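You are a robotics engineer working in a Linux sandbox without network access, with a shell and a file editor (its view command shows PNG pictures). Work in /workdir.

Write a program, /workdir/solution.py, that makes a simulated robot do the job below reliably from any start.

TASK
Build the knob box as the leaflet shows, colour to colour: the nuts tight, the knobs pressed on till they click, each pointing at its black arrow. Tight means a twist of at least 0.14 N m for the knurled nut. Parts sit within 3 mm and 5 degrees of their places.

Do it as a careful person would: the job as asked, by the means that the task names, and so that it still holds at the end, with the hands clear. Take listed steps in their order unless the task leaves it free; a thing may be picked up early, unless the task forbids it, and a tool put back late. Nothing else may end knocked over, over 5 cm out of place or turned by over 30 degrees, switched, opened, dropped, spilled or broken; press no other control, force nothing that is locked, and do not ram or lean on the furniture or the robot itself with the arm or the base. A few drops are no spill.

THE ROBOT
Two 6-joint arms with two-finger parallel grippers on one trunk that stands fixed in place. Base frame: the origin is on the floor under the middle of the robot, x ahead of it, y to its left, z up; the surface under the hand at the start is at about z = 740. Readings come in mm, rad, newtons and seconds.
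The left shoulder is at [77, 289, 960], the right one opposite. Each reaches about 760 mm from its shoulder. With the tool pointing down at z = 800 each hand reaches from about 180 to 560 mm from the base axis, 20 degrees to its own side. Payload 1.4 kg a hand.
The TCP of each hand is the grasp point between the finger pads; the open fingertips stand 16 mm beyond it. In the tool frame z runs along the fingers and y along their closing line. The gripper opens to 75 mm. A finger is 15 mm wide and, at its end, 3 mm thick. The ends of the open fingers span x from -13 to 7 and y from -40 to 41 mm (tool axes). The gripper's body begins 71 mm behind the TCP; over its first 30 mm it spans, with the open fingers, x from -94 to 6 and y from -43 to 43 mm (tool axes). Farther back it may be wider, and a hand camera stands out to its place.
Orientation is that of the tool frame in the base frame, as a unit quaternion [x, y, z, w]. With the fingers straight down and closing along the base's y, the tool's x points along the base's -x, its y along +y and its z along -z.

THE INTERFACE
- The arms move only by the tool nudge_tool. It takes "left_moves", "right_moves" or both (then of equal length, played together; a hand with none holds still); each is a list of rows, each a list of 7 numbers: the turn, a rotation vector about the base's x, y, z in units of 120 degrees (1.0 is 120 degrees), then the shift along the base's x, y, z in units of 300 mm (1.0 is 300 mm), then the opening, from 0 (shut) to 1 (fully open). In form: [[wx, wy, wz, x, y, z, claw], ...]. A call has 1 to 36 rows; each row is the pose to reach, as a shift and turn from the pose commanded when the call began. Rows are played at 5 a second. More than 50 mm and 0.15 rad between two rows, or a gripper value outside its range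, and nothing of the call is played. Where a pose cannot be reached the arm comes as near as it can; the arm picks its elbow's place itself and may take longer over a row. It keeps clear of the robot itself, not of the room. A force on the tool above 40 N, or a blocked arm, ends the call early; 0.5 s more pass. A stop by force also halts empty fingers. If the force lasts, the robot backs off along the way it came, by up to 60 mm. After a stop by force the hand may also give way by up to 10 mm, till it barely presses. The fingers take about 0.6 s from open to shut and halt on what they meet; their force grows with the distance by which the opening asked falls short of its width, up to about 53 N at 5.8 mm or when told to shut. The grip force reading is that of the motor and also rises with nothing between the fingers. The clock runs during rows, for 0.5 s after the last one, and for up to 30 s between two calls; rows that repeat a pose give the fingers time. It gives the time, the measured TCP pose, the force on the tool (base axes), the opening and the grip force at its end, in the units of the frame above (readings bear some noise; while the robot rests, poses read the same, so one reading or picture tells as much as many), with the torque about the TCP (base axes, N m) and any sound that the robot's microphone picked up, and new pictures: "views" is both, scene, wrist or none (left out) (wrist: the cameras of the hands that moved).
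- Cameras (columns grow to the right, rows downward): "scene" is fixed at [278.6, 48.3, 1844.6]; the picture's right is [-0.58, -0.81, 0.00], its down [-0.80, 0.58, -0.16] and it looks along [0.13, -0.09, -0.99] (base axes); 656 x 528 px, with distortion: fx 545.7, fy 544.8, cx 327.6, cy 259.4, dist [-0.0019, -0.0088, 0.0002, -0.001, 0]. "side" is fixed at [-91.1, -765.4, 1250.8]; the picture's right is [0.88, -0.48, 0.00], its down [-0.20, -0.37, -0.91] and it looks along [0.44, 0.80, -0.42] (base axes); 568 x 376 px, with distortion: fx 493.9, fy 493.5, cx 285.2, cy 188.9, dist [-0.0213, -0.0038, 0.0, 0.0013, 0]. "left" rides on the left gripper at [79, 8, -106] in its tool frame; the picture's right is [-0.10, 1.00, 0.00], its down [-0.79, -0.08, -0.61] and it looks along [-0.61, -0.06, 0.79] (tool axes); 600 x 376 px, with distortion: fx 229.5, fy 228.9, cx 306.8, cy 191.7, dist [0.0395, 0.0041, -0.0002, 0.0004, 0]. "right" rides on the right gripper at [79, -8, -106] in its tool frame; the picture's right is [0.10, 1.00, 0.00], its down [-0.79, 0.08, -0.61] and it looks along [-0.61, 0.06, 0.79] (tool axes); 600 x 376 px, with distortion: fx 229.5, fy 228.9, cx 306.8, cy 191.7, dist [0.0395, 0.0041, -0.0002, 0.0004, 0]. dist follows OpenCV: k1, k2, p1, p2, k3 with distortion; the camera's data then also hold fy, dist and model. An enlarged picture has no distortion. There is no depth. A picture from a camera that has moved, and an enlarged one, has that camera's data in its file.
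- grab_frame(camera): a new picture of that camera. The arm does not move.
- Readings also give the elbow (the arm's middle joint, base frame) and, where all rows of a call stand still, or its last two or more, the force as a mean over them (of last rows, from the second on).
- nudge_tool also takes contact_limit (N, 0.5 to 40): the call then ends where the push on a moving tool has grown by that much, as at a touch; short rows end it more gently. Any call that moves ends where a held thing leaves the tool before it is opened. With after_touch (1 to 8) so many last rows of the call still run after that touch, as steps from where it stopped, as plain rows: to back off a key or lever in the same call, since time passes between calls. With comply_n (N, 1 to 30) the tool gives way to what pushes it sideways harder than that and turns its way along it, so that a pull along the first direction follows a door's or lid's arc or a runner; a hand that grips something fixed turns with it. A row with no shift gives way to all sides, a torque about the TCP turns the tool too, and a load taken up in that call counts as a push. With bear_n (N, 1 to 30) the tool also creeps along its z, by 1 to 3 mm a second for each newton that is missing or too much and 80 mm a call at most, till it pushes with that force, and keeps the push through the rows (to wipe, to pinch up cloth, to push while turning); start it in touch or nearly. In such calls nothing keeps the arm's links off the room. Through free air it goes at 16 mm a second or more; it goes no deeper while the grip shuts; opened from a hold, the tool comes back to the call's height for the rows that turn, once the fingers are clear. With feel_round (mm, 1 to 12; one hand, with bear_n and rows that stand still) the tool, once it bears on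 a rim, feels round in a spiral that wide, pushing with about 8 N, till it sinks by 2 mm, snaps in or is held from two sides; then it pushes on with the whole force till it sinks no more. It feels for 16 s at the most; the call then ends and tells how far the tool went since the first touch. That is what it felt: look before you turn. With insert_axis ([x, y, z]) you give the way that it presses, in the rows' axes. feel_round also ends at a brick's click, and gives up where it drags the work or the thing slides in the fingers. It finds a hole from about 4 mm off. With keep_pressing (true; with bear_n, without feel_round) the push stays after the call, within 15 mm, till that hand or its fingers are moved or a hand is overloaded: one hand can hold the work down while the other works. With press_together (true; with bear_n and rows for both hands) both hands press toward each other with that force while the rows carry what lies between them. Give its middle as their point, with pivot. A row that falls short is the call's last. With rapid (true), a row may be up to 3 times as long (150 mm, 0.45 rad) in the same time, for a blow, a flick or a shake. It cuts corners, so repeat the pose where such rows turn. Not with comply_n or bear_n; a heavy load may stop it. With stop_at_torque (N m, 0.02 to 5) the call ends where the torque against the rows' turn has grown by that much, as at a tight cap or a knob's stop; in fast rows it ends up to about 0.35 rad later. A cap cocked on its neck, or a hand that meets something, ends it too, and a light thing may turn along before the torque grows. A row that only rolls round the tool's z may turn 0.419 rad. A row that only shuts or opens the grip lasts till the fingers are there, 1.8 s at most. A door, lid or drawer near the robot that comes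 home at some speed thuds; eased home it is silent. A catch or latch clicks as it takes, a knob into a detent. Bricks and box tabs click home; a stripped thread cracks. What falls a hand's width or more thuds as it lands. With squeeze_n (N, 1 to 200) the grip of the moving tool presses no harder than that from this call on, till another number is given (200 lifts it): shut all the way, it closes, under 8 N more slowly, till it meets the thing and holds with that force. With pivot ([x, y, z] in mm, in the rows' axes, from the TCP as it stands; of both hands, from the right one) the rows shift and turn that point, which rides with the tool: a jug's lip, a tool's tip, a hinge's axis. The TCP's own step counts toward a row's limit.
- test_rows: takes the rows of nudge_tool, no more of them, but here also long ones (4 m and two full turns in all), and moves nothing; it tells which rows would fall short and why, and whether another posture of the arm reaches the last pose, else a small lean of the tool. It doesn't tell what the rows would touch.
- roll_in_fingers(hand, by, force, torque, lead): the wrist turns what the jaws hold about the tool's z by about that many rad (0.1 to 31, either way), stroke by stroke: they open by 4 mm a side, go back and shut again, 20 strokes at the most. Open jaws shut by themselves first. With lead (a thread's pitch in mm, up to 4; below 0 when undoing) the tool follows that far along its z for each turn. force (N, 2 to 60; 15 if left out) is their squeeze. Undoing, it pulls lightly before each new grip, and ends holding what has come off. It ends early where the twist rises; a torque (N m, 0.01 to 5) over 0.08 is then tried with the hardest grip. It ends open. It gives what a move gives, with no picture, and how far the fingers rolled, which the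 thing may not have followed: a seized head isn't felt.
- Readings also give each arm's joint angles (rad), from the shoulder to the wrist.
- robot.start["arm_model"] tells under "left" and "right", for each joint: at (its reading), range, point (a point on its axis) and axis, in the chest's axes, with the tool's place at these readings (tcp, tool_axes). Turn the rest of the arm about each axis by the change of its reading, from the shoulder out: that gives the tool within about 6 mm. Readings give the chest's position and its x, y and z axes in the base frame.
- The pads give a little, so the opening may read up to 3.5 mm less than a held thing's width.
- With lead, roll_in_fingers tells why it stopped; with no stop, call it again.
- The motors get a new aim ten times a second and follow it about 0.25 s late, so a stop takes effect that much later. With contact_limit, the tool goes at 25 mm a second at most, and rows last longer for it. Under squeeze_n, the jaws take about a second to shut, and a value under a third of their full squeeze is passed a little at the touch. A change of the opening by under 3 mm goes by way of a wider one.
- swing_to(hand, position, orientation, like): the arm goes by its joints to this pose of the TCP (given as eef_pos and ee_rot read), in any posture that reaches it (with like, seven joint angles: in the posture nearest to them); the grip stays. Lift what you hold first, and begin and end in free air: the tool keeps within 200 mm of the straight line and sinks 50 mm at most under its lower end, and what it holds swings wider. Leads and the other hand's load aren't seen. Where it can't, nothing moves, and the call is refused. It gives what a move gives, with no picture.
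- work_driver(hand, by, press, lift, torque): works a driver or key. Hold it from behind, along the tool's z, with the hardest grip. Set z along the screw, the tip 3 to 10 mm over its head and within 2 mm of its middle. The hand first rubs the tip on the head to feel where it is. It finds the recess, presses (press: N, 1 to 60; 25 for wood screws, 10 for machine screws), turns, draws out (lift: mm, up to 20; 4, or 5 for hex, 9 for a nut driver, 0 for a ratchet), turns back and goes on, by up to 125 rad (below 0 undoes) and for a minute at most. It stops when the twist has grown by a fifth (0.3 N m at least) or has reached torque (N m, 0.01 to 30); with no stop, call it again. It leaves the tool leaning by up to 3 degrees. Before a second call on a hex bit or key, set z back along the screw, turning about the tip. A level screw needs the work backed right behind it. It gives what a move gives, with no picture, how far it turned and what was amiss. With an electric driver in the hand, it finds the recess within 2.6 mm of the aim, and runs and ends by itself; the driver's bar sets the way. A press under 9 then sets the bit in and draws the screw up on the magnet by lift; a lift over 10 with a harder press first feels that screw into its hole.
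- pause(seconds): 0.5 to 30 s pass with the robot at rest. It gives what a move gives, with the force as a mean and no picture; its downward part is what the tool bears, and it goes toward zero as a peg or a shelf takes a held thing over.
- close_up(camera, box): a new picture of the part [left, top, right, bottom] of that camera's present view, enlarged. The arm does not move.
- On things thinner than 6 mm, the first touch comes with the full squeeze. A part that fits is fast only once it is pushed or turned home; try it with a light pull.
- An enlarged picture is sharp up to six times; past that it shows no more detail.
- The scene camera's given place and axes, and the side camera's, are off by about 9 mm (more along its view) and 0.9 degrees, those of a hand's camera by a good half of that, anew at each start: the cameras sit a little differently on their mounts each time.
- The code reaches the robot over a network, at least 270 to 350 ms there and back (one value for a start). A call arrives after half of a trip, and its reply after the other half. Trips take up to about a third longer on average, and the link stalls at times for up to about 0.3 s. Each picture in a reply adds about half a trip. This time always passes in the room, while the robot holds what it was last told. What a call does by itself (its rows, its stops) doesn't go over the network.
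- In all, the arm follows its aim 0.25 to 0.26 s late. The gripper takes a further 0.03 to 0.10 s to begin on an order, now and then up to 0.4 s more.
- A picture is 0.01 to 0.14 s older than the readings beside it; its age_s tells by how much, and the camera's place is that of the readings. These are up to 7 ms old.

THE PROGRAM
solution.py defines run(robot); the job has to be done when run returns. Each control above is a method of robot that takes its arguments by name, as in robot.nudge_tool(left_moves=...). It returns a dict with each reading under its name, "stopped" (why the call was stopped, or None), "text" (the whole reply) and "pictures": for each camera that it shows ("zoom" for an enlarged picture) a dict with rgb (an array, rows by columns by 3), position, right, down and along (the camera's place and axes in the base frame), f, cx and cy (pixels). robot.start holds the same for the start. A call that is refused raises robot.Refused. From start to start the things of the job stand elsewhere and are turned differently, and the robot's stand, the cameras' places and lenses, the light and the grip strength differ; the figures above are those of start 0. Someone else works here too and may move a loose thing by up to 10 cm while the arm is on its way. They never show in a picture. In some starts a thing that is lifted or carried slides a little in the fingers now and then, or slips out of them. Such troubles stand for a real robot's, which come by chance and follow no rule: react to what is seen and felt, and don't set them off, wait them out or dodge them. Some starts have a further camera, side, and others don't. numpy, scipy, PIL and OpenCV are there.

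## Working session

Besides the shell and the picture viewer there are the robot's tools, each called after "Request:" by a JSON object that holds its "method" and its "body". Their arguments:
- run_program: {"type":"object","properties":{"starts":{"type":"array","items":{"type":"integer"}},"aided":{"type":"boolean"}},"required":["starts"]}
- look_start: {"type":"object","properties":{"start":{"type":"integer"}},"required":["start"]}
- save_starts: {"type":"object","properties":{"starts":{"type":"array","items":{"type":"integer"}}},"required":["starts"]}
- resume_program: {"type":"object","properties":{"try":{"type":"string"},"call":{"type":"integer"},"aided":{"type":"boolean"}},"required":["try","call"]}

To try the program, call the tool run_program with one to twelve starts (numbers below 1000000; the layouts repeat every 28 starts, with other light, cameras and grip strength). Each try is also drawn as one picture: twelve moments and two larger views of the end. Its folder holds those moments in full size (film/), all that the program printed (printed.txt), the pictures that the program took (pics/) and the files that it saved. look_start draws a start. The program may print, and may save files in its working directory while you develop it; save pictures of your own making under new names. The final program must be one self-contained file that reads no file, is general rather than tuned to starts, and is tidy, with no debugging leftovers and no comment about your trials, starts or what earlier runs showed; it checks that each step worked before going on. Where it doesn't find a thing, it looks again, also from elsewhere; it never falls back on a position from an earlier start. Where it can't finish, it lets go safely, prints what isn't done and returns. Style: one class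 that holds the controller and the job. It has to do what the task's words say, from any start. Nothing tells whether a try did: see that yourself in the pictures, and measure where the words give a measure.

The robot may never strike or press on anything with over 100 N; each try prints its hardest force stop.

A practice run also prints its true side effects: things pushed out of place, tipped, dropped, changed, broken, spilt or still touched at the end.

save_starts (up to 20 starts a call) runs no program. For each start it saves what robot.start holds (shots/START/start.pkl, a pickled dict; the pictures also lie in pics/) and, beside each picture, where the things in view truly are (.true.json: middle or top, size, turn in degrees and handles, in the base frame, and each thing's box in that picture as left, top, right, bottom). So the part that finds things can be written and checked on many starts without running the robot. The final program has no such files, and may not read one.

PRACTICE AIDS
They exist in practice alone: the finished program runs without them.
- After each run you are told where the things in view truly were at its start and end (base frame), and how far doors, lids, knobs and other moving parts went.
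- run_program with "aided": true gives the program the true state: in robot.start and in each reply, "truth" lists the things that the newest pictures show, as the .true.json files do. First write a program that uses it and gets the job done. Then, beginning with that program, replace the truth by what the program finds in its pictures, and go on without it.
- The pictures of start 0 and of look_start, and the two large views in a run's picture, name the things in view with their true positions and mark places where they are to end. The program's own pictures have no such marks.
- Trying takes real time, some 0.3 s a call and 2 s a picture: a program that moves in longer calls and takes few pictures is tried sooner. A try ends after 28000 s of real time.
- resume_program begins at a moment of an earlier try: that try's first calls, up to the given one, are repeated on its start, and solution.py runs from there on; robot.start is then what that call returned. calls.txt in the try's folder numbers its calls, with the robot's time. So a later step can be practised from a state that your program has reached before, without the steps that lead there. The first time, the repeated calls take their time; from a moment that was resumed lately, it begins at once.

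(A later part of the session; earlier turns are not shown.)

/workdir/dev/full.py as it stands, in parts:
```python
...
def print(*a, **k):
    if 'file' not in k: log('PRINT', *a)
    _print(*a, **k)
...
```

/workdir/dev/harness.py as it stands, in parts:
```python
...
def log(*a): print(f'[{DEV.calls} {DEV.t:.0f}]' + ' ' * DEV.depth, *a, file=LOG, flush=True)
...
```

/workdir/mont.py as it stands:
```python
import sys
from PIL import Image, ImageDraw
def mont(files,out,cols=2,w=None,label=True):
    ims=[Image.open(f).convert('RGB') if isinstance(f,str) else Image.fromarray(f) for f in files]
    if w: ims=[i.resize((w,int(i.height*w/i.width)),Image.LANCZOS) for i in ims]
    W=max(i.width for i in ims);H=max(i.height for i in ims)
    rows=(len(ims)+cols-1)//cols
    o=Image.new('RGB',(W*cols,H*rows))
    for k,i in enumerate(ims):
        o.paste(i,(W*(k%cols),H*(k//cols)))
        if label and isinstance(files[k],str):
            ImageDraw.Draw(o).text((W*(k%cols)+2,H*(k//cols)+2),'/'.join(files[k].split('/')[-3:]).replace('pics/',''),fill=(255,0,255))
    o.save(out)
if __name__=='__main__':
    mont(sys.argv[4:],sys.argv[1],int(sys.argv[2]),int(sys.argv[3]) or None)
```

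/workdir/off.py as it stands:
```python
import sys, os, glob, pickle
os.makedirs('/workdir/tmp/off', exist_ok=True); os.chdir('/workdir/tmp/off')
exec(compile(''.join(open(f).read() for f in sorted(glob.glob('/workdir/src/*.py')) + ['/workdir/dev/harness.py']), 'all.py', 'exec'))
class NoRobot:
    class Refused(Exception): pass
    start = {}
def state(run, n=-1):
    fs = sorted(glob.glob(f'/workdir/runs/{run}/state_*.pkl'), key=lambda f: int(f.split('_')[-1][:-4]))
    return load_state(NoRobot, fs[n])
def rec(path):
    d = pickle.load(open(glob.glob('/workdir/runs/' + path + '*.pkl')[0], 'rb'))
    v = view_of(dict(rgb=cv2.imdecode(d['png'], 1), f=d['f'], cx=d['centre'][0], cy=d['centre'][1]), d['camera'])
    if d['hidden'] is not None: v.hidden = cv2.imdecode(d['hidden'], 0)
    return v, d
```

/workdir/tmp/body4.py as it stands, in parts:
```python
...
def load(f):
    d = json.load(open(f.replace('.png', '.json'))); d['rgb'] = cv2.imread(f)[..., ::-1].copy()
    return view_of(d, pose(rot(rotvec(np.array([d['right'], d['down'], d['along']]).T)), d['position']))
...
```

Request:
{"method": "run_program", "body": {"starts": [66,68,72,73,74,75,58,62,64,69], "aided": true}}

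```text
start 66: the program ran to its end; ended at 1380 s after 702 calls; force stops 0; side effects: none; picture: runs/032_start66/film.png
truly, at the start (base frame, mm): knob box case middle [366.0, -58.0, 757.0], turned -130.0 degrees; red potentiometer middle [546.0, 371.0, 760.0], turned -18.0 degrees; yellow potentiometer middle [430.0, 134.0, 769.0], turned -6.0 degrees; green potentiometer middle [330.0, 142.0, 760.0], turned 39.0 degrees; blue potentiometer middle [430.0, 246.0, 769.0], turned 93.0 degrees; front panel middle [543.0, -37.0, 758.0], turned -90.0 degrees; knurled nut middle [233.0, 199.0, 744.0], turned 17.0 degrees; red knob middle [577.0, -229.0, 758.0], turned -139.0 degrees; knurled nut middle [480.0, 258.0, 753.0], turned 93.0 degrees; yellow knob middle [446.0, -198.0, 758.0], turned -140.0 degrees; knurled nut middle [447.0, -379.0, 753.0], turned -136.0 degrees; green knob middle [449.0, -274.0, 758.0], turned 6.0 degrees; knurled nut middle [520.0, -361.0, 753.0], turned 77.0 degrees; blue knob middle [504.0, -199.0, 758.0], turned -110.0 degrees; knob project board middle [555.0, -37.0, 748.0], turned -90.0 degrees; blue wiping cloth middle [525.0, -538.0, 754.0], its own corners [[651.0, -649.0, 741.0], [653.0, -458.0, 741.0], [401.0, -447.0, 741.0], [395.0, -606.0, 741.0]], 45% lying open
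truly, at the end (base frame, mm): knob box case middle [330.0, -26.0, 752.0], turned -92.0 degrees; red potentiometer middle [331.0, 58.0, 768.0], turned -94.0 degrees; yellow potentiometer middle [329.0, 2.0, 768.0], turned -92.0 degrees; green potentiometer middle [327.0, -54.0, 768.0], turned -92.0 degrees; blue potentiometer middle [326.0, -110.0, 768.0], turned -92.0 degrees; front panel middle [330.0, -26.0, 765.0], turned -92.0 degrees; knurled nut middle [336.0, 58.0, 770.0], turned -110.0 degrees; red knob middle [336.0, 58.0, 784.0], turned -91.0 degrees; knurled nut middle [435.0, 162.0, 753.0], turned 80.0 degrees; yellow knob middle [446.0, -198.0, 758.0], turned -140.0 degrees; knurled nut middle [447.0, -379.0, 753.0], turned -136.0 degrees; green knob middle [449.0, -274.0, 758.0], turned 6.0 degrees; knurled nut middle [520.0, -361.0, 753.0], turned 77.0 degrees; blue knob middle [504.0, -199.0, 758.0], turned -110.0 degrees; blue wiping cloth middle [525.0, -538.0, 754.0], its own corners [[651.0, -649.0, 741.0], [653.0, -458.0, 741.0], [401.0, -447.0, 741.0], [395.0, -606.0, 741.0]], 45% lying open
Mishap: dropped
Mishap: the right arm fell short
Mishap: dropped
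Mishap: the fingers shut to 35.5 mm on the blue pot
Mishap: the box is not where it was
Mishap: dropped
Mishap: dropped
Mishap: dropped
The box is built.

start 68: the program ran to its end; ended at 927 s after 570 calls; force stops 0; side effects: none; picture: runs/032_start68/film.png
truly, at the start (base frame, mm): knob box case middle [450.0, 15.0, 761.0], turned -90.0 degrees; red potentiometer middle [343.0, 132.0, 760.0], turned 156.0 degrees; yellow potentiometer middle [641.0, -45.0, 769.0], turned 140.0 degrees; green potentiometer middle [557.0, 399.0, 760.0], turned 14.0 degrees; blue potentiometer middle [606.0, 67.0, 769.0], turned 21.0 degrees; front panel middle [543.0, 15.0, 758.0], turned -90.0 degrees; knurled nut middle [329.0, 225.0, 744.0], turned 64.0 degrees; red knob middle [557.0, -183.0, 758.0], turned 115.0 degrees; knurled nut middle [501.0, 424.0, 744.0], turned 161.0 degrees; yellow knob middle [367.0, -137.0, 749.0], turned -93.0 degrees; knurled nut middle [413.0, -230.0, 753.0], turned -102.0 degrees; green knob middle [266.0, -109.0, 749.0], turned 179.0 degrees; knurled nut middle [549.0, -250.0, 753.0], turned -104.0 degrees; blue knob middle [503.0, -147.0, 758.0], turned -110.0 degrees; knob project board middle [555.0, 15.0, 748.0], turned -90.0 degrees
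truly, at the end (base frame, mm): knob box case middle [344.0, 0.0, 752.0], turned -89.0 degrees; red potentiometer middle [341.0, 85.0, 768.0], turned -89.0 degrees; yellow potentiometer middle [342.0, 28.0, 768.0], turned -89.0 degrees; green potentiometer middle [343.0, -28.0, 768.0], turned -89.0 degrees; blue potentiometer middle [344.0, -83.0, 768.0], turned -88.0 degrees; front panel middle [381.0, -3.0, 760.0], turned -90.0 degrees; knurled nut middle [329.0, 225.0, 744.0], turned 64.0 degrees; red knob middle [557.0, -183.0, 758.0], turned 115.0 degrees; knurled nut middle [501.0, 424.0, 744.0], turned 161.0 degrees; yellow knob middle [357.0, -239.0, 749.0], turned -108.0 degrees; knurled nut middle [413.0, -230.0, 753.0], turned -102.0 degrees; green knob middle [266.0, -109.0, 749.0], turned 179.0 degrees; knurled nut middle [549.0, -250.0, 753.0], turned -104.0 degrees; blue knob middle [503.0, -147.0, 758.0], turned -110.0 degrees; blue wiping cloth middle [525.0, -488.0, 754.0], its own corners [[651.0, -599.0, 741.0], [653.0, -408.0, 741.0], [401.0, -397.0, 741.0], [395.0, -555.0, 741.0]], 45% lying open
Mishap: stopped in row 12 (left hand): the held thing left the tool; the commanded pose is now the measured one
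Mishap: stopped in row 14 (right hand): the held thing left the tool; the commanded pose is now the measured one
Mishap: dropped
Mishap: dropped
Mishap: dropped
Mishap: no hand can get at the panel
Mishap: no hand can get at the panel
Mishap: no hand can get at the panel
Mishap: no hand can get at the panel
Mishap: no hand can get at the panel
Not done: fitting the panel, fitting the red nut, fitting the yellow nut, fitting the green nut, fitting the blue nut, fitting the red knob, fitting the yellow knob, fitting the green knob, fitting the blue knob

start 72: the program ran to its end; ended at 1245 s after 661 calls; force stops 0; side effects: none; picture: runs/032_start72/film.png
truly, at the start (base frame, mm): knob box case middle [414.0, 36.0, 757.0], turned 49.0 degrees; red potentiometer middle [663.0, -10.0, 769.0], turned 78.0 degrees; yellow potentiometer middle [477.0, 316.0, 769.0], turned -156.0 degrees; green potentiometer middle [395.0, 178.0, 760.0], turned -13.0 degrees; blue potentiometer middle [584.0, 348.0, 769.0], turned -93.0 degrees; front panel middle [593.0, 15.0, 758.0], turned -90.0 degrees; knurled nut middle [448.0, 371.0, 748.0], turned -95.0 degrees; red knob middle [553.0, -205.0, 758.0], turned -55.0 degrees; knurled nut middle [604.0, 305.0, 753.0], turned 73.0 degrees; yellow knob middle [392.0, -118.0, 749.0], turned 64.0 degrees; knurled nut middle [538.0, -280.0, 753.0], turned 19.0 degrees; green knob middle [464.0, -191.0, 758.0], turned 3.0 degrees; knurled nut middle [597.0, -233.0, 753.0], turned -46.0 degrees; blue knob middle [553.0, -147.0, 758.0], turned -110.0 degrees; blue wiping cloth middle [575.0, -488.0, 754.0], its own corners [[701.0, -599.0, 741.0], [703.0, -408.0, 741.0], [451.0, -397.0, 741.0], [445.0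, -556.0, 741.0]], 45% lying open
truly, at the end (base frame, mm): knob box case middle [336.0, 1.0, 752.0], turned -90.0 degrees; red potentiometer middle [335.0, 84.0, 768.0], turned -93.0 degrees; yellow potentiometer middle [334.0, 29.0, 768.0], turned -89.0 degrees; green potentiometer middle [334.0, -27.0, 768.0], turned -90.0 degrees; blue potentiometer middle [334.0, -83.0, 768.0], turned -90.0 degrees; front panel middle [336.0, 1.0, 765.0], turned -90.0 degrees; knurled nut middle [420.0, 246.0, 744.0], turned 147.0 degrees; red knob middle [339.0, 84.0, 784.0], turned -90.0 degrees; knurled nut middle [339.0, 84.0, 770.0], turned -2.0 degrees; yellow knob middle [326.0, -221.0, 749.0], turned 61.0 degrees; knurled nut middle [538.0, -280.0, 753.0], turned 19.0 degrees; green knob middle [464.0, -191.0, 758.0], turned 3.0 degrees; knurled nut middle [597.0, -233.0, 753.0], turned -46.0 degrees; blue knob middle [553.0, -147.0, 758.0], turned -110.0 degrees
Mishap: dropped
Mishap: the right arm fell short
Mishap: dropped
Mishap: stopped in row 12 (right hand): the held thing left the tool; the commanded pose is now the measured one
Mishap: dropped
Mishap: dropped
Mishap: dropped
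The box is built.

start 73: the program ran to its end; ended at 566 s after 339 calls; force stops 0; side effects: none; picture: runs/032_start73/film.png
truly, at the start (base frame, mm): knob box case middle [415.0, 56.0, 757.0], turned -49.0 degrees; red potentiometer middle [662.0, 295.0, 769.0], turned 76.0 degrees; yellow potentiometer middle [607.0, 347.0, 769.0], turned 159.0 degrees; green potentiometer middle [366.0, 199.0, 760.0], turned -170.0 degrees; blue potentiometer middle [463.0, 231.0, 769.0], turned -32.0 degrees; front panel middle [593.0, 15.0, 758.0], turned -90.0 degrees; knurled nut middle [375.0, 269.0, 744.0], turned -176.0 degrees; red knob middle [616.0, -209.0, 758.0], turned 77.0 degrees; knurled nut middle [530.0, 305.0, 753.0], turned -179.0 degrees; yellow knob middle [472.0, -156.0, 758.0], turned -20.0 degrees; knurled nut middle [445.0, -265.0, 748.0], turned 94.0 degrees; green knob middle [467.0, -209.0, 758.0], turned 128.0 degrees; knurled nut middle [598.0, -311.0, 753.0], turned 149.0 degrees; blue knob middle [594.0, -138.0, 758.0], turned -179.0 degrees; blue wiping cloth middle [575.0, -488.0, 754.0], its own corners [[701.0, -599.0, 741.0], [703.0, -408.0, 741.0], [451.0, -397.0, 741.0], [445.0, -556.0, 741.0]], 45% lying open
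truly, at the end (base frame, mm): knob box case middle [345.0, 0.0, 752.0], turned -90.0 degrees; red potentiometer middle [343.0, 84.0, 768.0], turned -89.0 degrees; yellow potentiometer middle [343.0, 28.0, 768.0], turned -90.0 degrees; green potentiometer middle [344.0, -28.0, 768.0], turned -92.0 degrees; blue potentiometer middle [344.0, -85.0, 768.0], turned -90.0 degrees; front panel middle [393.0, -16.0, 755.0], turned -90.0 degrees; knurled nut middle [375.0, 269.0, 744.0], turned -176.0 degrees; red knob middle [616.0, -209.0, 758.0], turned 77.0 degrees; knurled nut middle [530.0, 305.0, 753.0], turned -179.0 degrees; yellow knob middle [472.0, -156.0, 758.0], turned -20.0 degrees; knurled nut middle [445.0, -265.0, 748.0], turned 94.0 degrees; green knob middle [467.0, -209.0, 758.0], turned 128.0 degrees; knurled nut middle [598.0, -311.0, 753.0], turned 149.0 degrees; blue knob middle [594.0, -138.0, 758.0], turned -179.0 degrees
Mishap: dropped
Mishap: dropped
Mishap: dropped
Mishap: no hand can get at the panel
Mishap: no hand can get at the panel
Mishap: no hand can get at the panel
Mishap: no hand can get at the panel
Mishap: no hand can get at the panel
Not done: fitting the panel, fitting the red nut, fitting the yellow nut, fitting the green nut, fitting the blue nut, fitting the red knob, fitting the yellow knob, fitting the green knob, fitting the blue knob

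start 74: the program ran to its end; ended at 454 s after 262 calls; force stops 0; side effects: kb pot green is still touched; picture: runs/032_start74/film.png
truly, at the start (base frame, mm): knob box case middle [386.0, 98.0, 758.0], turned 69.0 degrees; red potentiometer middle [438.0, 407.0, 769.0], turned 72.0 degrees; yellow potentiometer middle [604.0, 252.0, 769.0], turned -150.0 degrees; green potentiometer middle [408.0, 313.0, 769.0], turned -57.0 degrees; blue potentiometer middle [512.0, 412.0, 769.0], turned -121.0 degrees; front panel middle [543.0, 65.0, 758.0], turned -90.0 degrees; knurled nut middle [460.0, 343.0, 753.0], turned -90.0 degrees; red knob middle [503.0, -155.0, 758.0], turned -55.0 degrees; knurled nut middle [608.0, 298.0, 753.0], turned -110.0 degrees; yellow knob middle [412.0, -59.0, 758.0], turned -113.0 degrees; knurled nut middle [413.0, -207.0, 753.0], turned -11.0 degrees; green knob middle [346.0, -67.0, 749.0], turned -23.0 degrees; knurled nut middle [489.0, -258.0, 753.0], turned 114.0 degrees; blue knob middle [527.0, -109.0, 758.0], turned -180.0 degrees; blue wiping cloth middle [525.0, -438.0, 754.0], its own corners [[651.0, -549.0, 741.0], [653.0, -358.0, 741.0], [401.0, -347.0, 741.0], [395.0, -505.0, 741.0]], 45% lying open; knob project board middle [555.0, 65.0, 748.0], turned -90.0 degrees
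truly, at the end (base frame, mm): knob box case middle [351.0, -4.0, 752.0], turned -90.0 degrees; red potentiometer middle [349.0, 80.0, 768.0], turned -90.0 degrees; yellow potentiometer middle [349.0, 24.0, 768.0], turned -91.0 degrees; green potentiometer middle [348.0, -31.0, 770.0], turned -90.0 degrees; blue potentiometer middle [512.0, 412.0, 769.0], turned -121.0 degrees; front panel middle [543.0, 65.0, 758.0], turned -90.0 degrees; knurled nut middle [460.0, 343.0, 753.0], turned -90.0 degrees; red knob middle [503.0, -155.0, 758.0], turned -55.0 degrees; knurled nut middle [608.0, 298.0, 753.0], turned -110.0 degrees; yellow knob middle [338.0, -226.0, 749.0], turned -121.0 degrees; knurled nut middle [413.0, -207.0, 753.0], turned -11.0 degrees; green knob middle [281.0, -225.0, 749.0], turned -92.0 degrees; knurled nut middle [489.0, -258.0, 753.0], turned 114.0 degrees; blue knob middle [527.0, -109.0, 758.0], turned -180.0 degrees; knob project board middle [555.0, 65.0, 748.0], turned -90.0 degrees; blue wiping cloth middle [525.0, -438.0, 754.0], its own corners [[651.0, -549.0, 741.0], [653.0, -358.0, 741.0], [401.0, -347.0, 741.0], [395.0, -505.0, 741.0]], 45% lying open
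Mishap: dropped
Mishap: stopped in row 31 (left hand): the held thing left the tool; the commanded pose is now the measured one
Mishap: the left arm fell short
Mishap: the way is out of the left reach
Mishap: the way is out of the left reach
Mishap: the way is out of the left reach
Mishap: the way is out of the left reach
Mishap: the way is out of the left reach
Mishap: the way is out of the left reach
Mishap: the way is out of the left reach
Mishap: the way is out of the left reach
Mishap: the way is out of the left reach
Mishap: the way is out of the left reach
Mishap: the way is out of the left reach
Not done: fitting the green pot, fitting the blue pot, fitting the panel, fitting the red nut, fitting the yellow nut, fitting the green nut, fitting the blue nut, fitting the red knob, fitting the yellow knob, fitting the green knob, fitting the blue knob, parking the hands

start 75: the program ran to its end; ended at 1081 s after 647 calls; force stops 0; side effects: none; picture: runs/032_start75/film.png
truly, at the start (base frame, mm): knob box case middle [356.0, 81.0, 756.0], turned 114.0 degrees; red potentiometer middle [638.0, 170.0, 769.0], turned 41.0 degrees; yellow potentiometer middle [410.0, 446.0, 760.0], turned 148.0 degrees; green potentiometer middle [561.0, 368.0, 769.0], turned 144.0 degrees; blue potentiometer middle [287.0, 247.0, 760.0], turned 178.0 degrees; front panel middle [543.0, 65.0, 758.0], turned -90.0 degrees; knurled nut middle [460.0, 343.0, 753.0], turned -90.0 degrees; red knob middle [542.0, -176.0, 758.0], turned -143.0 degrees; knurled nut middle [610.0, 300.0, 753.0], turned -106.0 degrees; yellow knob middle [464.0, -23.0, 758.0], turned 168.0 degrees; knurled nut middle [399.0, -219.0, 749.0], turned 10.0 degrees; green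 knob middle [416.0, -161.0, 758.0], turned 60.0 degrees; knurled nut middle [533.0, -237.0, 753.0], turned 5.0 degrees; blue knob middle [583.0, -115.0, 758.0], turned -80.0 degrees; blue wiping cloth middle [525.0, -438.0, 754.0], its own corners [[651.0, -549.0, 741.0], [653.0, -358.0, 741.0], [401.0, -347.0, 741.0], [395.0, -505.0, 741.0]], 45% lying open; knob project board middle [555.0, 65.0, 748.0], turned -90.0 degrees
truly, at the end (base frame, mm): knob box case middle [343.0, 5.0, 752.0], turned -99.0 degrees; red potentiometer middle [354.0, 88.0, 768.0], turned -100.0 degrees; yellow potentiometer middle [346.0, 32.0, 768.0], turned -98.0 degrees; green potentiometer middle [337.0, -23.0, 768.0], turned -98.0 degrees; blue potentiometer middle [329.0, -78.0, 768.0], turned -99.0 degrees; front panel middle [343.0, 5.0, 765.0], turned -99.0 degrees; knurled nut middle [458.0, 289.0, 753.0], turned -99.0 degrees; red knob middle [359.0, 87.0, 784.0], turned -99.0 degrees; knurled nut middle [359.0, 87.0, 770.0], turned 54.0 degrees; yellow knob middle [464.0, -23.0, 758.0], turned 168.0 degrees; knurled nut middle [399.0, -219.0, 749.0], turned 10.0 degrees; green knob middle [416.0, -161.0, 758.0], turned 60.0 degrees; knurled nut middle [533.0, -237.0, 753.0], turned 5.0 degrees; blue knob middle [583.0, -115.0, 758.0], turned -80.0 degrees; blue wiping cloth middle [525.0, -438.0, 754.0], its own corners [[651.0, -549.0, 741.0], [653.0, -358.0, 741.0], [401.0, -347.0, 741.0], [395.0, -505.0, 741.0]], 45% lying open
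Mishap: dropped
Mishap: dropped
Mishap: dropped
Mishap: dropped
Mishap: dropped
The box is built.

start 58: the program ran to its end; ended at 1140 s after 719 calls; force stops 0; side effects: kb panel is still touched; picture: runs/032_start58/film.png
truly, at the start (base frame, mm): knob box case middle [402.0, 72.0, 756.0], turned -165.0 degrees; red potentiometer middle [393.0, 167.0, 760.0], turned -124.0 degrees; yellow potentiometer middle [474.0, 481.0, 760.0], turned 141.0 degrees; green potentiometer middle [328.0, 237.0, 760.0], turned -156.0 degrees; blue potentiometer middle [656.0, 217.0, 769.0], turned 118.0 degrees; front panel middle [593.0, 115.0, 758.0], turned -90.0 degrees; knurled nut middle [472.0, 395.0, 753.0], turned 22.0 degrees; red knob middle [574.0, -107.0, 758.0], turned -76.0 degrees; knurled nut middle [537.0, 336.0, 753.0], turned -41.0 degrees; yellow knob middle [516.0, -46.0, 758.0], turned 171.0 degrees; knurled nut middle [444.0, -154.0, 751.0], turned 87.0 degrees; green knob middle [317.0, -26.0, 749.0], turned 64.0 degrees; knurled nut middle [553.0, -163.0, 753.0], turned -90.0 degrees; blue knob middle [593.0, -49.0, 758.0], turned 22.0 degrees; blue wiping cloth middle [575.0, -388.0, 754.0], its own corners [[701.0, -499.0, 741.0], [703.0, -308.0, 741.0], [451.0, -297.0, 741.0], [445.0, -455.0, 741.0]], 45% lying open; knob project board middle [605.0, 115.0, 748.0], turned -90.0 degrees
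truly, at the end (base frame, mm): knob box case middle [342.0, 0.0, 752.0], turned -90.0 degrees; red potentiometer middle [341.0, 84.0, 768.0], turned -90.0 degrees; yellow potentiometer middle [342.0, 28.0, 771.0], turned -107.0 degrees; green potentiometer middle [357.0, -33.0, 767.0], turned -152.0 degrees; blue potentiometer middle [345.0, -86.0, 771.0], turned -113.0 degrees; front panel middle [221.0, 308.0, 811.0], turned 0.0 degrees; knurled nut middle [472.0, 395.0, 753.0], turned 22.0 degrees; red knob middle [574.0, -107.0, 758.0], turned -76.0 degrees; knurled nut middle [537.0, 336.0, 753.0], turned -41.0 degrees; yellow knob middle [516.0, -46.0, 758.0], turned 171.0 degrees; knurled nut middle [444.0, -154.0, 751.0], turned 87.0 degrees; green knob middle [292.0, 179.0, 749.0], turned 90.0 degrees; knurled nut middle [553.0, -163.0, 753.0], turned -90.0 degrees; blue knob middle [593.0, -49.0, 758.0], turned 22.0 degrees; blue wiping cloth middle [575.0, -388.0, 754.0], its own corners [[701.0, -499.0, 741.0], [703.0, -308.0, 741.0], [451.0, -297.0, 741.0], [445.0, -455.0, 741.0]], 45% lying open
Mishap: dropped
Mishap: dropped
Mishap: dropped
Mishap: the panel is not seen in its place
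Mishap: the panel is not seen in its place
Mishap: the panel is not seen in its place
Mishap: the panel is not seen in its place
Mishap: the panel is not seen in its place
Not done: fitting the panel, fitting the red nut, fitting the yellow nut, fitting the green nut, fitting the blue nut, fitting the red knob, fitting the yellow knob, fitting the green knob, fitting the blue knob

start 62: the program ran to its end; ended at 1074 s after 590 calls; force stops 0; side effects: none; picture: runs/032_start62/film.png
truly, at the start (base frame, mm): knob box case middle [412.0, -1.0, 756.0], turned 66.0 degrees; red potentiometer middle [281.0, 209.0, 760.0], turned -5.0 degrees; yellow potentiometer middle [371.0, 173.0, 760.0], turned -54.0 degrees; green potentiometer middle [528.0, -100.0, 769.0], turned -109.0 degrees; blue potentiometer middle [517.0, 360.0, 769.0], turned 143.0 degrees; front panel middle [593.0, 15.0, 758.0], turned -90.0 degrees; knurled nut middle [460.0, 262.0, 753.0], turned -145.0 degrees; red knob middle [541.0, -278.0, 758.0], turned -84.0 degrees; knurled nut middle [525.0, 270.0, 753.0], turned 3.0 degrees; yellow knob middle [479.0, -150.0, 758.0], turned -44.0 degrees; knurled nut middle [422.0, -305.0, 744.0], turned 144.0 degrees; green knob middle [374.0, -151.0, 749.0], turned 147.0 degrees; knurled nut middle [562.0, -320.0, 753.0], turned 149.0 degrees; blue knob middle [528.0, -147.0, 758.0], turned 48.0 degrees; knob project board middle [605.0, 15.0, 748.0], turned -90.0 degrees; blue wiping cloth middle [575.0, -488.0, 754.0], its own corners [[701.0, -599.0, 741.0], [703.0, -408.0, 741.0], [451.0, -397.0, 741.0], [445.0, -556.0, 741.0]], 45% lying open
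truly, at the end (base frame, mm): knob box case middle [348.0, 0.0, 752.0], turned -90.0 degrees; red potentiometer middle [347.0, 83.0, 768.0], turned -93.0 degrees; yellow potentiometer middle [347.0, 28.0, 768.0], turned -90.0 degrees; green potentiometer middle [347.0, -28.0, 768.0], turned -90.0 degrees; blue potentiometer middle [346.0, -84.0, 768.0], turned -90.0 degrees; front panel middle [348.0, 0.0, 765.0], turned -90.0 degrees; knurled nut middle [351.0, 83.0, 770.0], turned 148.0 degrees; red knob middle [351.0, 83.0, 784.0], turned -90.0 degrees; knurled nut middle [338.0, 141.0, 744.0], turned -119.0 degrees; yellow knob middle [479.0, -150.0, 758.0], turned -44.0 degrees; knurled nut middle [422.0, -305.0, 744.0], turned 144.0 degrees; green knob middle [331.0, -221.0, 749.0], turned 179.0 degrees; knurled nut middle [562.0, -320.0, 753.0], turned 149.0 degrees; blue knob middle [528.0, -147.0, 758.0], turned 48.0 degrees; blue wiping cloth middle [575.0, -488.0, 754.0], its own corners [[701.0, -599.0, 741.0], [703.0, -408.0, 741.0], [451.0, -397.0, 741.0], [445.0, -556.0, 741.0]], 45% lying open
Mishap: dropped
Mishap: the yellow pot is not where it was
Mishap: dropped
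Mishap: dropped
Mishap: dropped
Mishap: dropped
The box is built.

start 64: the program ran to its end; ended at 821 s after 424 calls; force stops 0; side effects: none; picture: runs/032_start64/film.png
truly, at the start (base frame, mm): knob box case middle [413.0, 31.0, 757.0], turned -17.0 degrees; red potentiometer middle [625.0, 128.0, 769.0], turned 47.0 degrees; yellow potentiometer middle [439.0, 322.0, 763.0], turned -52.0 degrees; green potentiometer middle [693.0, -118.0, 769.0], turned -42.0 degrees; blue potentiometer middle [378.0, 152.0, 760.0], turned -142.0 degrees; front panel middle [593.0, -35.0, 758.0], turned -90.0 degrees; knurled nut middle [477.0, 265.0, 753.0], turned 92.0 degrees; red knob middle [593.0, -248.0, 758.0], turned -43.0 degrees; knurled nut middle [603.0, 304.0, 753.0], turned 162.0 degrees; yellow knob middle [507.0, -152.0, 758.0], turned 0.0 degrees; knurled nut middle [446.0, -321.0, 748.0], turned 160.0 degrees; green knob middle [485.0, -246.0, 758.0], turned 53.0 degrees; knurled nut middle [596.0, -369.0, 753.0], turned 175.0 degrees; blue knob middle [553.0, -197.0, 758.0], turned -110.0 degrees; blue wiping cloth middle [575.0, -538.0, 754.0], its own corners [[701.0, -649.0, 741.0], [703.0, -458.0, 741.0], [451.0, -447.0, 741.0], [445.0, -606.0, 741.0]], 45% lying open; knob project board middle [605.0, -35.0, 748.0], turned -90.0 degrees
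truly, at the end (base frame, mm): knob box case middle [334.0, -4.0, 752.0], turned -91.0 degrees; red potentiometer middle [334.0, 80.0, 768.0], turned -91.0 degrees; yellow potentiometer middle [334.0, 25.0, 768.0], turned -91.0 degrees; green potentiometer middle [332.0, -32.0, 768.0], turned -91.0 degrees; blue potentiometer middle [332.0, -88.0, 768.0], turned -91.0 degrees; front panel middle [545.0, -19.0, 756.0], turned -92.0 degrees; knurled nut middle [477.0, 265.0, 753.0], turned 92.0 degrees; red knob middle [593.0, -248.0, 758.0], turned -43.0 degrees; knurled nut middle [603.0, 304.0, 753.0], turned 162.0 degrees; yellow knob middle [507.0, -152.0, 758.0], turned 0.0 degrees; knurled nut middle [446.0, -321.0, 748.0], turned 160.0 degrees; green knob middle [485.0, -246.0, 758.0], turned 53.0 degrees; knurled nut middle [596.0, -369.0, 753.0], turned 175.0 degrees; blue knob middle [553.0, -197.0, 758.0], turned -110.0 degrees
Mishap: dropped
Mishap: the right arm fell short
Mishap: dropped
Mishap: dropped
Mishap: no hand can get at the panel
Mishap: no hand can get at the panel
Mishap: no hand can get at the panel
Mishap: no hand can get at the panel
Mishap: no hand can get at the panel
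Not done: fitting the panel, fitting the red nut, fitting the yellow nut, fitting the green nut, fitting the blue nut, fitting the red knob, fitting the yellow knob, fitting the green knob, fitting the blue knob

start 69: the program ran to its end; ended at 1346 s after 771 calls; force stops 0; side effects: none; picture: runs/032_start69/film.png
truly, at the start (base frame, mm): knob box case middle [379.0, 52.0, 752.0], turned 96.0 degrees; red potentiometer middle [503.0, -16.0, 769.0], turned -89.0 degrees; yellow potentiometer middle [686.0, 71.0, 769.0], turned 68.0 degrees; green potentiometer middle [626.0, 234.0, 769.0], turned 45.0 degrees; blue potentiometer middle [529.0, 344.0, 769.0], turned -40.0 degrees; front panel middle [593.0, 15.0, 758.0], turned -90.0 degrees; knurled nut middle [451.0, 267.0, 750.0], turned -158.0 degrees; red knob middle [584.0, -237.0, 758.0], turned -99.0 degrees; knurled nut middle [565.0, 295.0, 753.0], turned -90.0 degrees; yellow knob middle [502.0, -152.0, 758.0], turned 175.0 degrees; knurled nut middle [419.0, -292.0, 744.0], turned 178.0 degrees; green knob middle [486.0, -247.0, 758.0], turned -110.0 degrees; knurled nut middle [625.0, -311.0, 753.0], turned -32.0 degrees; blue knob middle [553.0, -147.0, 758.0], turned -110.0 degrees; blue wiping cloth middle [575.0, -488.0, 754.0], its own corners [[701.0, -599.0, 741.0], [703.0, -408.0, 741.0], [451.0, -397.0, 741.0], [445.0, -556.0, 741.0]], 45% lying open; knob project board middle [605.0, 15.0, 748.0], turned -90.0 degrees
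truly, at the end (base frame, mm): knob box case middle [343.0, 6.0, 752.0], turned -90.0 degrees; red potentiometer middle [342.0, 90.0, 768.0], turned -90.0 degrees; yellow potentiometer middle [342.0, 34.0, 768.0], turned -90.0 degrees; green potentiometer middle [342.0, -22.0, 768.0], turned -89.0 degrees; blue potentiometer middle [341.0, -79.0, 768.0], turned -91.0 degrees; front panel middle [352.0, 4.0, 786.0], turned -94.0 degrees; knurled nut middle [451.0, 267.0, 750.0], turned -158.0 degrees; red knob middle [584.0, -237.0, 758.0], turned -99.0 degrees; knurled nut middle [565.0, 295.0, 753.0], turned -90.0 degrees; yellow knob middle [502.0, -152.0, 758.0], turned 175.0 degrees; knurled nut middle [419.0, -292.0, 744.0], turned 178.0 degrees; green knob middle [486.0, -247.0, 758.0], turned -110.0 degrees; knurled nut middle [625.0, -311.0, 753.0], turned -32.0 degrees; blue knob middle [553.0, -147.0, 758.0], turned -110.0 degrees
Mishap: dropped
Mishap: stopped in row 1 (left hand): the held thing left the tool; the commanded pose is now the measured one
Mishap: dropped
Mishap: the blue pot is not where it was
Mishap: dropped
Mishap: the panel is not seen in its place
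Mishap: the panel is not seen in its place
Mishap: the panel is not seen in its place
Mishap: the panel is not seen in its place
Mishap: the panel is not seen in its place
Not done: fitting the panel, fitting the red nut, fitting the yellow nut, fitting the green nut, fitting the blue nut, fitting the red knob, fitting the yellow knob, fitting the green knob, fitting the blue knob
```

```bash
cd /workdir; ./lg 032_start74 420 | grep -B9 -A9 "PRINT Mishap: the left arm fell short" | grep -v SURVEY; for s in 66 72 64; do echo == $s; ./lg 032_start$s 330 | grep -B5 "PRINT Mishap: the right arm fell short" | grep -v SURVEY | head -4; done; ./lg 032_start66 330 | grep -B4 "PRINT Mishap: the \(box\|fingers\)"
```

```text
[243 428] grip left (0, 30) 7.3 F [-2.2 0.1 4.5]
[244 433] travel left [344.3 -25.5 809.1] miss [1.6 1.6 -0.4 0.5 -0.5 -0.1]
[245 433] find 0245_184 green pot s0.77 m0.81 n194 t0.31 d [5.1 -1.8 -5.4 -7.5 -14.3 6.3] [348.7 -30.3 773.1] yaw-83.5 tilt16.0 0.2s
[245 433] find 0245_185 green pot s0.78 m0.82 n195 t0.31 d [5.1 -1.8 -5.4 -7.5 -14.3 6.3] [348.8 -30.4 773.] yaw-83.5 tilt16.0 0.4s
[246 433] find 0246_186 case s0.84 m0.98 n973 t0.41 d [-1.2 -0.9 -0.2 -0.2 0.7 -0.1] [341.3 0.3 740.8] yaw-89.9 tilt0.7 0.9s
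[246 433] line_up [-4.7 2.3 23.2 -8. -13.9 6.4]
[250 440] NOTE nudge_tool ['left hand out of reach, approached as far as the arm can: row 1 (row 1: joint 4 at its end (1 is at the shoulder); short by 6.0 mm and 0.035 rad)']
[251 440] ERR nudge the left arm fell short
[251 440] lower [-4.7 2.3 23.2] (-4.1 0.9 z13.8 F0) (-0.3 -3.4 z12.1 F1) (-1.7 1.7 z6.6 F-1) rot [2.2 4.1 -0.1]
[251 440] PRINT Mishap: the left arm fell short
[251 440] withdraw 
[252 442] ERR travel the way is out of the left reach
[252 442] PRINT Mishap: the way is out of the left reach
[252 442] withdraw 
[253 443] ERR travel the way is out of the left reach
[253 443] PRINT Mishap: the way is out of the left reach
[253 443] withdraw 
[254 444] ERR travel the way is out of the left reach
[254 444] PRINT Mishap: the way is out of the left reach
== 66
[123 266] travel right [223.8 -75.2 887.7] miss [1.8 -1.9 -2.2 -0.4 0. -0.2]
[124 266] find 0124_126 case s0.82 m1.18 n856 t0.50 d [-1.4 2.2 1.8 0.1 0.5 -0.4] [333.8 0.6 741.7] yaw-89.9 tilt0.8 1.2s
[125 271] NOTE nudge_tool ["right hand out of reach, approached as far as the arm can: row 13 (row 13: the arm would meet the robot's body; short by 5.0 mm and 0.14 rad)"]
[125 271] REFUSED swing_to it found no way there; nothing moved
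== 72
[123 276] travel right [273.1 -112. 873.9] miss [-0.4 -0.3 -1. -0. 0. 0.1]
[124 276] find 0124_144 case s0.80 m1.11 n934 t0.50 d [-0.4 1. -1.1 0.2 0. -0.1] [341.2 1.7 738.9] yaw-90.2 tilt0.4 0.9s
[125 282] NOTE nudge_tool ["right hand out of reach, approached as far as the arm can: row 16 (row 16: the arm would meet the robot's body; short by 7.0 mm and 0.175 rad)"]
[125 282] REFUSED swing_to it found no way there; nothing moved
== 64
[112 264] find 0112_139 case s0.83 m1.12 n947 t0.47 d [-1.2 1.8 -0.3 0.9 0.8 0.4] [340.6 -0.4 739.9] yaw-89.6 tilt1.2 1.3s
[113 271] travel right [284.6 -120.9 882.1] miss [-1. 1. -1.6 -0.2 0.3 -0.1]
[114 271] find 0114_140 case s0.81 m1.13 n934 t0.51 d [0.6 0.8 -0.9 0.2 0.1 0.] [342.3 -0.9 739.2] yaw-90.0 tilt0.3 0.9s
[115 277] NOTE nudge_tool ["right hand out of reach, approached as far as the arm can: row 16 (row 16: the arm would meet the robot's body; short by 7.0 mm and 0.157 rad)"]
[293 602] plan blue pot right lean 320 w 33 final True [330. -220. 745.9] yaw25.7 tilt30.0
[297 609] settle [-0.7 -0.2 -0.8 -0.6 1.1 0.1]
[298 615] grip right (0, 30) 35.5 F [-0.1 -0.8 0.5]
[298 615] ERR pick the fingers shut to 35.5 mm on the blue pot
[298 615] PRINT Mishap: the fingers shut to 35.5 mm on the blue pot
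--
[357 754] travel right [336.4 -84.1 807.4] miss [1.1 -0.8 -1.5 -0.6 -0.1 -0.1]
[358 754] find 0358_308 blue pot s0.87 m0.82 n175 t0.38 d [0.7 0.4 -0. 0.1 -0. -0.7] [337.2 -83.4 779.1] yaw-90.6 tilt1.3 0.2s
[359 754] find 0359_309 case s0.32 m0.31 n1024 t0.13 d [-11.2 -17.9 -1. -0.3 0.8 -0.9] [323.7 -18.7 740.] yaw-90.8 tilt0.1 0.7s
[359 754] ERR line_up the box is not where it was
[359 754] PRINT Mishap: the box is not where it was
```

```bash
cd /workdir && for s in 66 68 72 73 75 58 62 64 69; do echo == $s; ./lg 032_start$s 200 | sed -n '/DROPPED panel/,$p' | grep -E "DROPPED panel|CHECK|SURVEY|plan panel" | head -4 | cut -c1-150 | sed 's/; red nut.*//'; done; ls runs/032_start58/film | head -20; python3 mont.py tmp/m.png 3 600 $(for s in 68 73 64 69 58; do ls runs/032_start$s/ov/*.jpg | tail -1; done)
```

```text
== 66
[428 860] DROPPED panel row 6 of 16 [403.6, -22.0, 842.9]
[444 869] SURVEY case 325 -26 y-91 t1; panel 525 -27 y-90 t1
[444 869] CHECK 12 calls 
[444 869] plan panel right lean 20 w 58 final True [324.9 -26.2 764.9] yaw-91.3 tilt1.1
== 68
[421 721] DROPPED panel row 12 of 16 [338.8, 9.2, 825.2]
[453 765] SURVEY case 340 -1 y-89 t0; panel 353 30 y-90 t29
[453 765] CHECK 28 calls BAD front panel [381.0, -3.0, 760.0] t39 off 80 t29
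[482 804] SURVEY case 340 -1 y-89 t0; panel 353 30 y-90 t29
== 72
[380 722] DROPPED panel row 9 of 17 [347.6, 36.2, 835.4]
[397 732] SURVEY case 341 0 y-90 t0; panel 476 -16 y-89 t0
[397 732] CHECK 13 calls ok red nut [448.0, 371.0, 748.0] t28
[397 732] plan panel right lean 10 w 58 final True [341.3 0.4 763.3] yaw-90.2 tilt0.2
== 73
[275 491] DROPPED panel row 12 of 17 [341.0, 6.4, 834.5]
[291 499] SURVEY case 345 2 y-90 t1; panel 393 -15 y-90 t28
[291 499] CHECK 12 calls ok panel [393.0, -16.0, 755.0] t28; ok red nut [445.0, -265.0, 748.0] t28
[303 499] SURVEY case 345 2 y-90 t1; panel 393 -15 y-90 t28
== 75
[311 521] DROPPED panel row 6 of 15 [384.3, -3.9, 843.2]
[346 555] SURVEY case 337 -0 y-99 t1; panel 517 39 y-92 t1
[346 555] CHECK 31 calls ok red nut [399.0, -219.0, 749.0] t37
[346 555] plan panel left lean 10 w 58 final True [337.6 -0.3 763.4] yaw-98.8 tilt0.6
== 58
[285 498] DROPPED panel row 14 of 16 [335.8, 16.3, 822.7]
[374 593] SURVEY case 338 0 y-90 t2; panel NONE
[374 593] CHECK 84 calls BAD front panel [221.0, 333.0, 914.0] t90 off 999; ok red nut [444.0, -154.0, 751.0] t90; BAD front panel [220.0, 333.0, 914.
[460 719] SURVEY case 338 0 y-90 t2; panel NONE
== 62
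[299 560] DROPPED panel row 8 of 16 [363.3, 10.9, 833.1]
[314 568] SURVEY case 347 2 y-90 t1; panel 499 -8 y-89 t1
[314 568] CHECK 11 calls 
[314 568] plan panel right lean 20 w 58 final True [347. 2.5 764.] yaw-89.6 tilt0.5
== 64
[340 679] DROPPED panel row 6 of 17 [444.0, -39.6, 839.9]
[357 688] SURVEY case 341 -1 y-90 t0; panel 553 -14 y-92 t7
[357 688] CHECK 13 calls ok yellow nut [446.0, -321.0, 748.0] t29
[357 688] plan panel right lean 27 w 58 final True [341.6 -0.9 763.3] yaw-90.1 tilt0.4
== 69
[337 635] DROPPED panel row 14 of 17 [348.9, 47.2, 819.5]
[424 736] SURVEY case 340 10 y-91 t1; panel NONE
[424 736] CHECK 83 calls BAD front panel [352.0, 4.0, 786.0] t45 off 999; ok red nut [451.0, 267.0, 750.0] t49
[510 878] SURVEY case 339 9 y-91 t1; panel NONE
00_0s.png
01_41s.png
02_89s.png
03_131s.png
04_189s.png
05_269s.png
06_416s.png
07_574s.png
08_746s.png
09_870s.png
10_1020s.png
11_1140s.png
```

```bash
cd /workdir && cat > tmp/t7.py <<'EOF'
exec(open('/workdir/off.py').read())
out=[]
for s, a in ((68, 421), (73, 275), (64, 357), (69, 337), (58, 285)):
    k = 0
    for f in sorted(glob.glob(f'/workdir/runs/032_start{s}/sv/*.pkl')):
        d = pickle.load(open(f, 'rb'))
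        if int(f[-8:-4]) > a and d['box'][2] - d['box'][0] < .5:
            k += 1
            if s == 64 and k == 1: continue
            cv2.imwrite(f'/workdir/tmp/p{s}_{f[-8:-4]}.png', cv2.imdecode(d['png'], 1)[..., ::-1]); out.append(f'tmp/p{s}_{f[-8:-4]}.png'); break
os.system('cd /workdir; python3 mont.py tmp/m.png 3 560 ' + ' '.join(out) + ' runs/032_start58/film/11_1140s.png')
EOF
python3 tmp/t7.py;  ./lg 032_start64 230 | sed -n '/^\[357 /,/Mishap: no hand/p' | grep -v SURVEY;  ./lg 032_start58 230 | grep -A5 "DROPPED panel"
```

```text
[357 688] CHECK 13 calls ok yellow nut [446.0, -321.0, 748.0] t29
[357 688] site_case 
[357 688] fit_in panel
[357 688] pick panel 
[357 688] plan panel right lean 27 w 58 final True [341.6 -0.9 763.3] yaw-90.1 tilt0.4
[358 707] travel right [550.5 -29. 815.1] miss [-1.7 0.4 -1.6 -0. 0.3 -0.]
[359 707] find 0359_302 panel s0.94 m0.99 n396 t0.41 d [-1.1 0.8 -0.3 -0.5 -3.5 0.] [551.7 -12.7 754.1] yaw-91.7 tilt10.4 0.3s
[359 707] ERR plan no hand can get at the panel
[359 707] PRINT Mishap: no hand can get at the panel
[285 498] DROPPED panel row 14 of 16 [335.8, 16.3, 822.7]
[286 499] ERR travel dropped
[286 499] PRINT Mishap: dropped
[286 499] withdraw 
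[287 501] travel right [210. -330. 960.] miss [1.4 -0.2 -1. 0.1 0.1 0.1]
[290 507] travel left [210. 330. 960.] miss [-11.6 -2.9 -0.5 -0.7 3.2 0.1]
```

View /workdir/tmp/m.png

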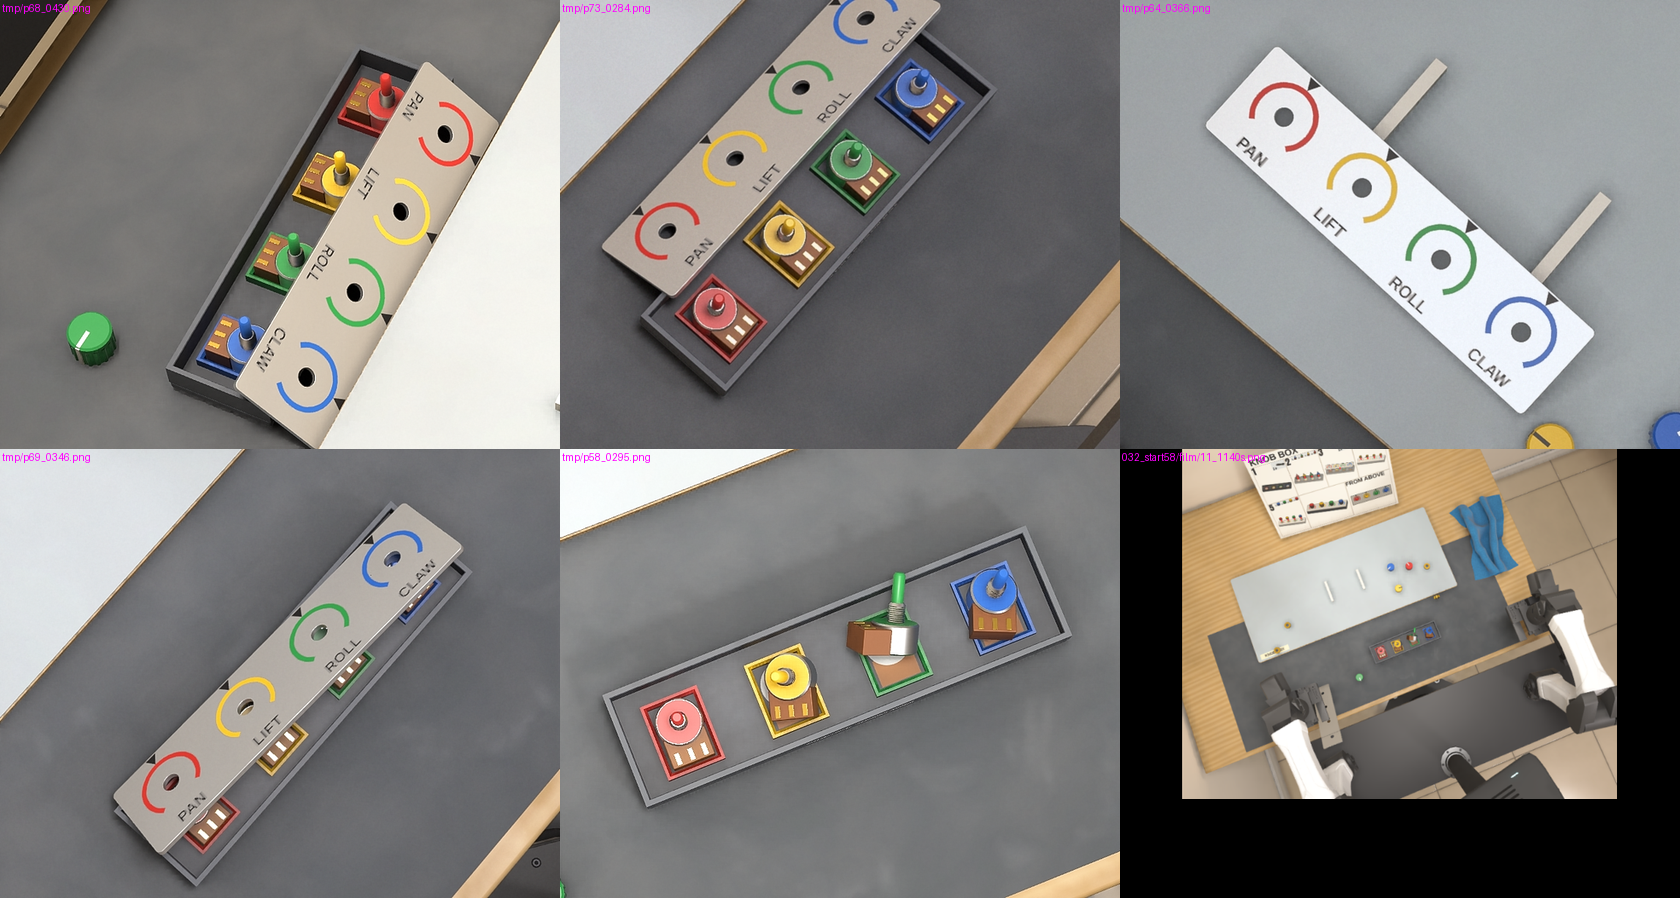

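```bash
cd /workdir && sed -n '125,126p' runs/032_start66/calls.txt | cut -c1-600; cat > tmp/t8.py <<'EOF'
exec(open('/workdir/off.py').read())
import re, json
for f in sorted(glob.glob('/workdir/runs/03*/log.txt') + glob.glob('/workdir/runs/02[5-9]*/log.txt')):
    for l in open(f):
        if "robot's body" in l: print(f, l[:230].strip())
EOF
python3 tmp/t8.py; ls runs/032_start66 | head -30; ls runs/032_start66/pics | sed -n '120,126p'
```

```text
125 271.2 s nudge_tool
126 275.0 s nudge_tool
/workdir/runs/025_start7/log.txt [152 267]    NOTE nudge_tool ["left hand out of reach, approached as far as the arm can: row 16 (row 16: the arm would meet the robot's body; short by 5.0 mm and 0.14 rad)"]
/workdir/runs/032_start64/log.txt [115 277]    NOTE nudge_tool ["right hand out of reach, approached as far as the arm can: row 16 (row 16: the arm would meet the robot's body; short by 7.0 mm and 0.157 rad)"]
/workdir/runs/032_start66/log.txt [125 271]    NOTE nudge_tool ["right hand out of reach, approached as far as the arm can: row 13 (row 13: the arm would meet the robot's body; short by 5.0 mm and 0.14 rad)"]
/workdir/runs/032_start72/log.txt [125 282]    NOTE nudge_tool ["right hand out of reach, approached as far as the arm can: row 16 (row 16: the arm would meet the robot's body; short by 7.0 mm and 0.175 rad)"]
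calls.txt
film
film.png
log.txt
ov
pics
printed.txt
solution.py
state_159.pkl
state_186.pkl
state_214.pkl
state_242.pkl
state_38.pkl
state_418.pkl
state_481.pkl
state_54.pkl
state_646.pkl
state_701.pkl
state_9.pkl
sv
138_zoom.png
140_zoom.json
140_zoom.png
143_zoom.json
143_zoom.png
145_zoom.json
145_zoom.png
```

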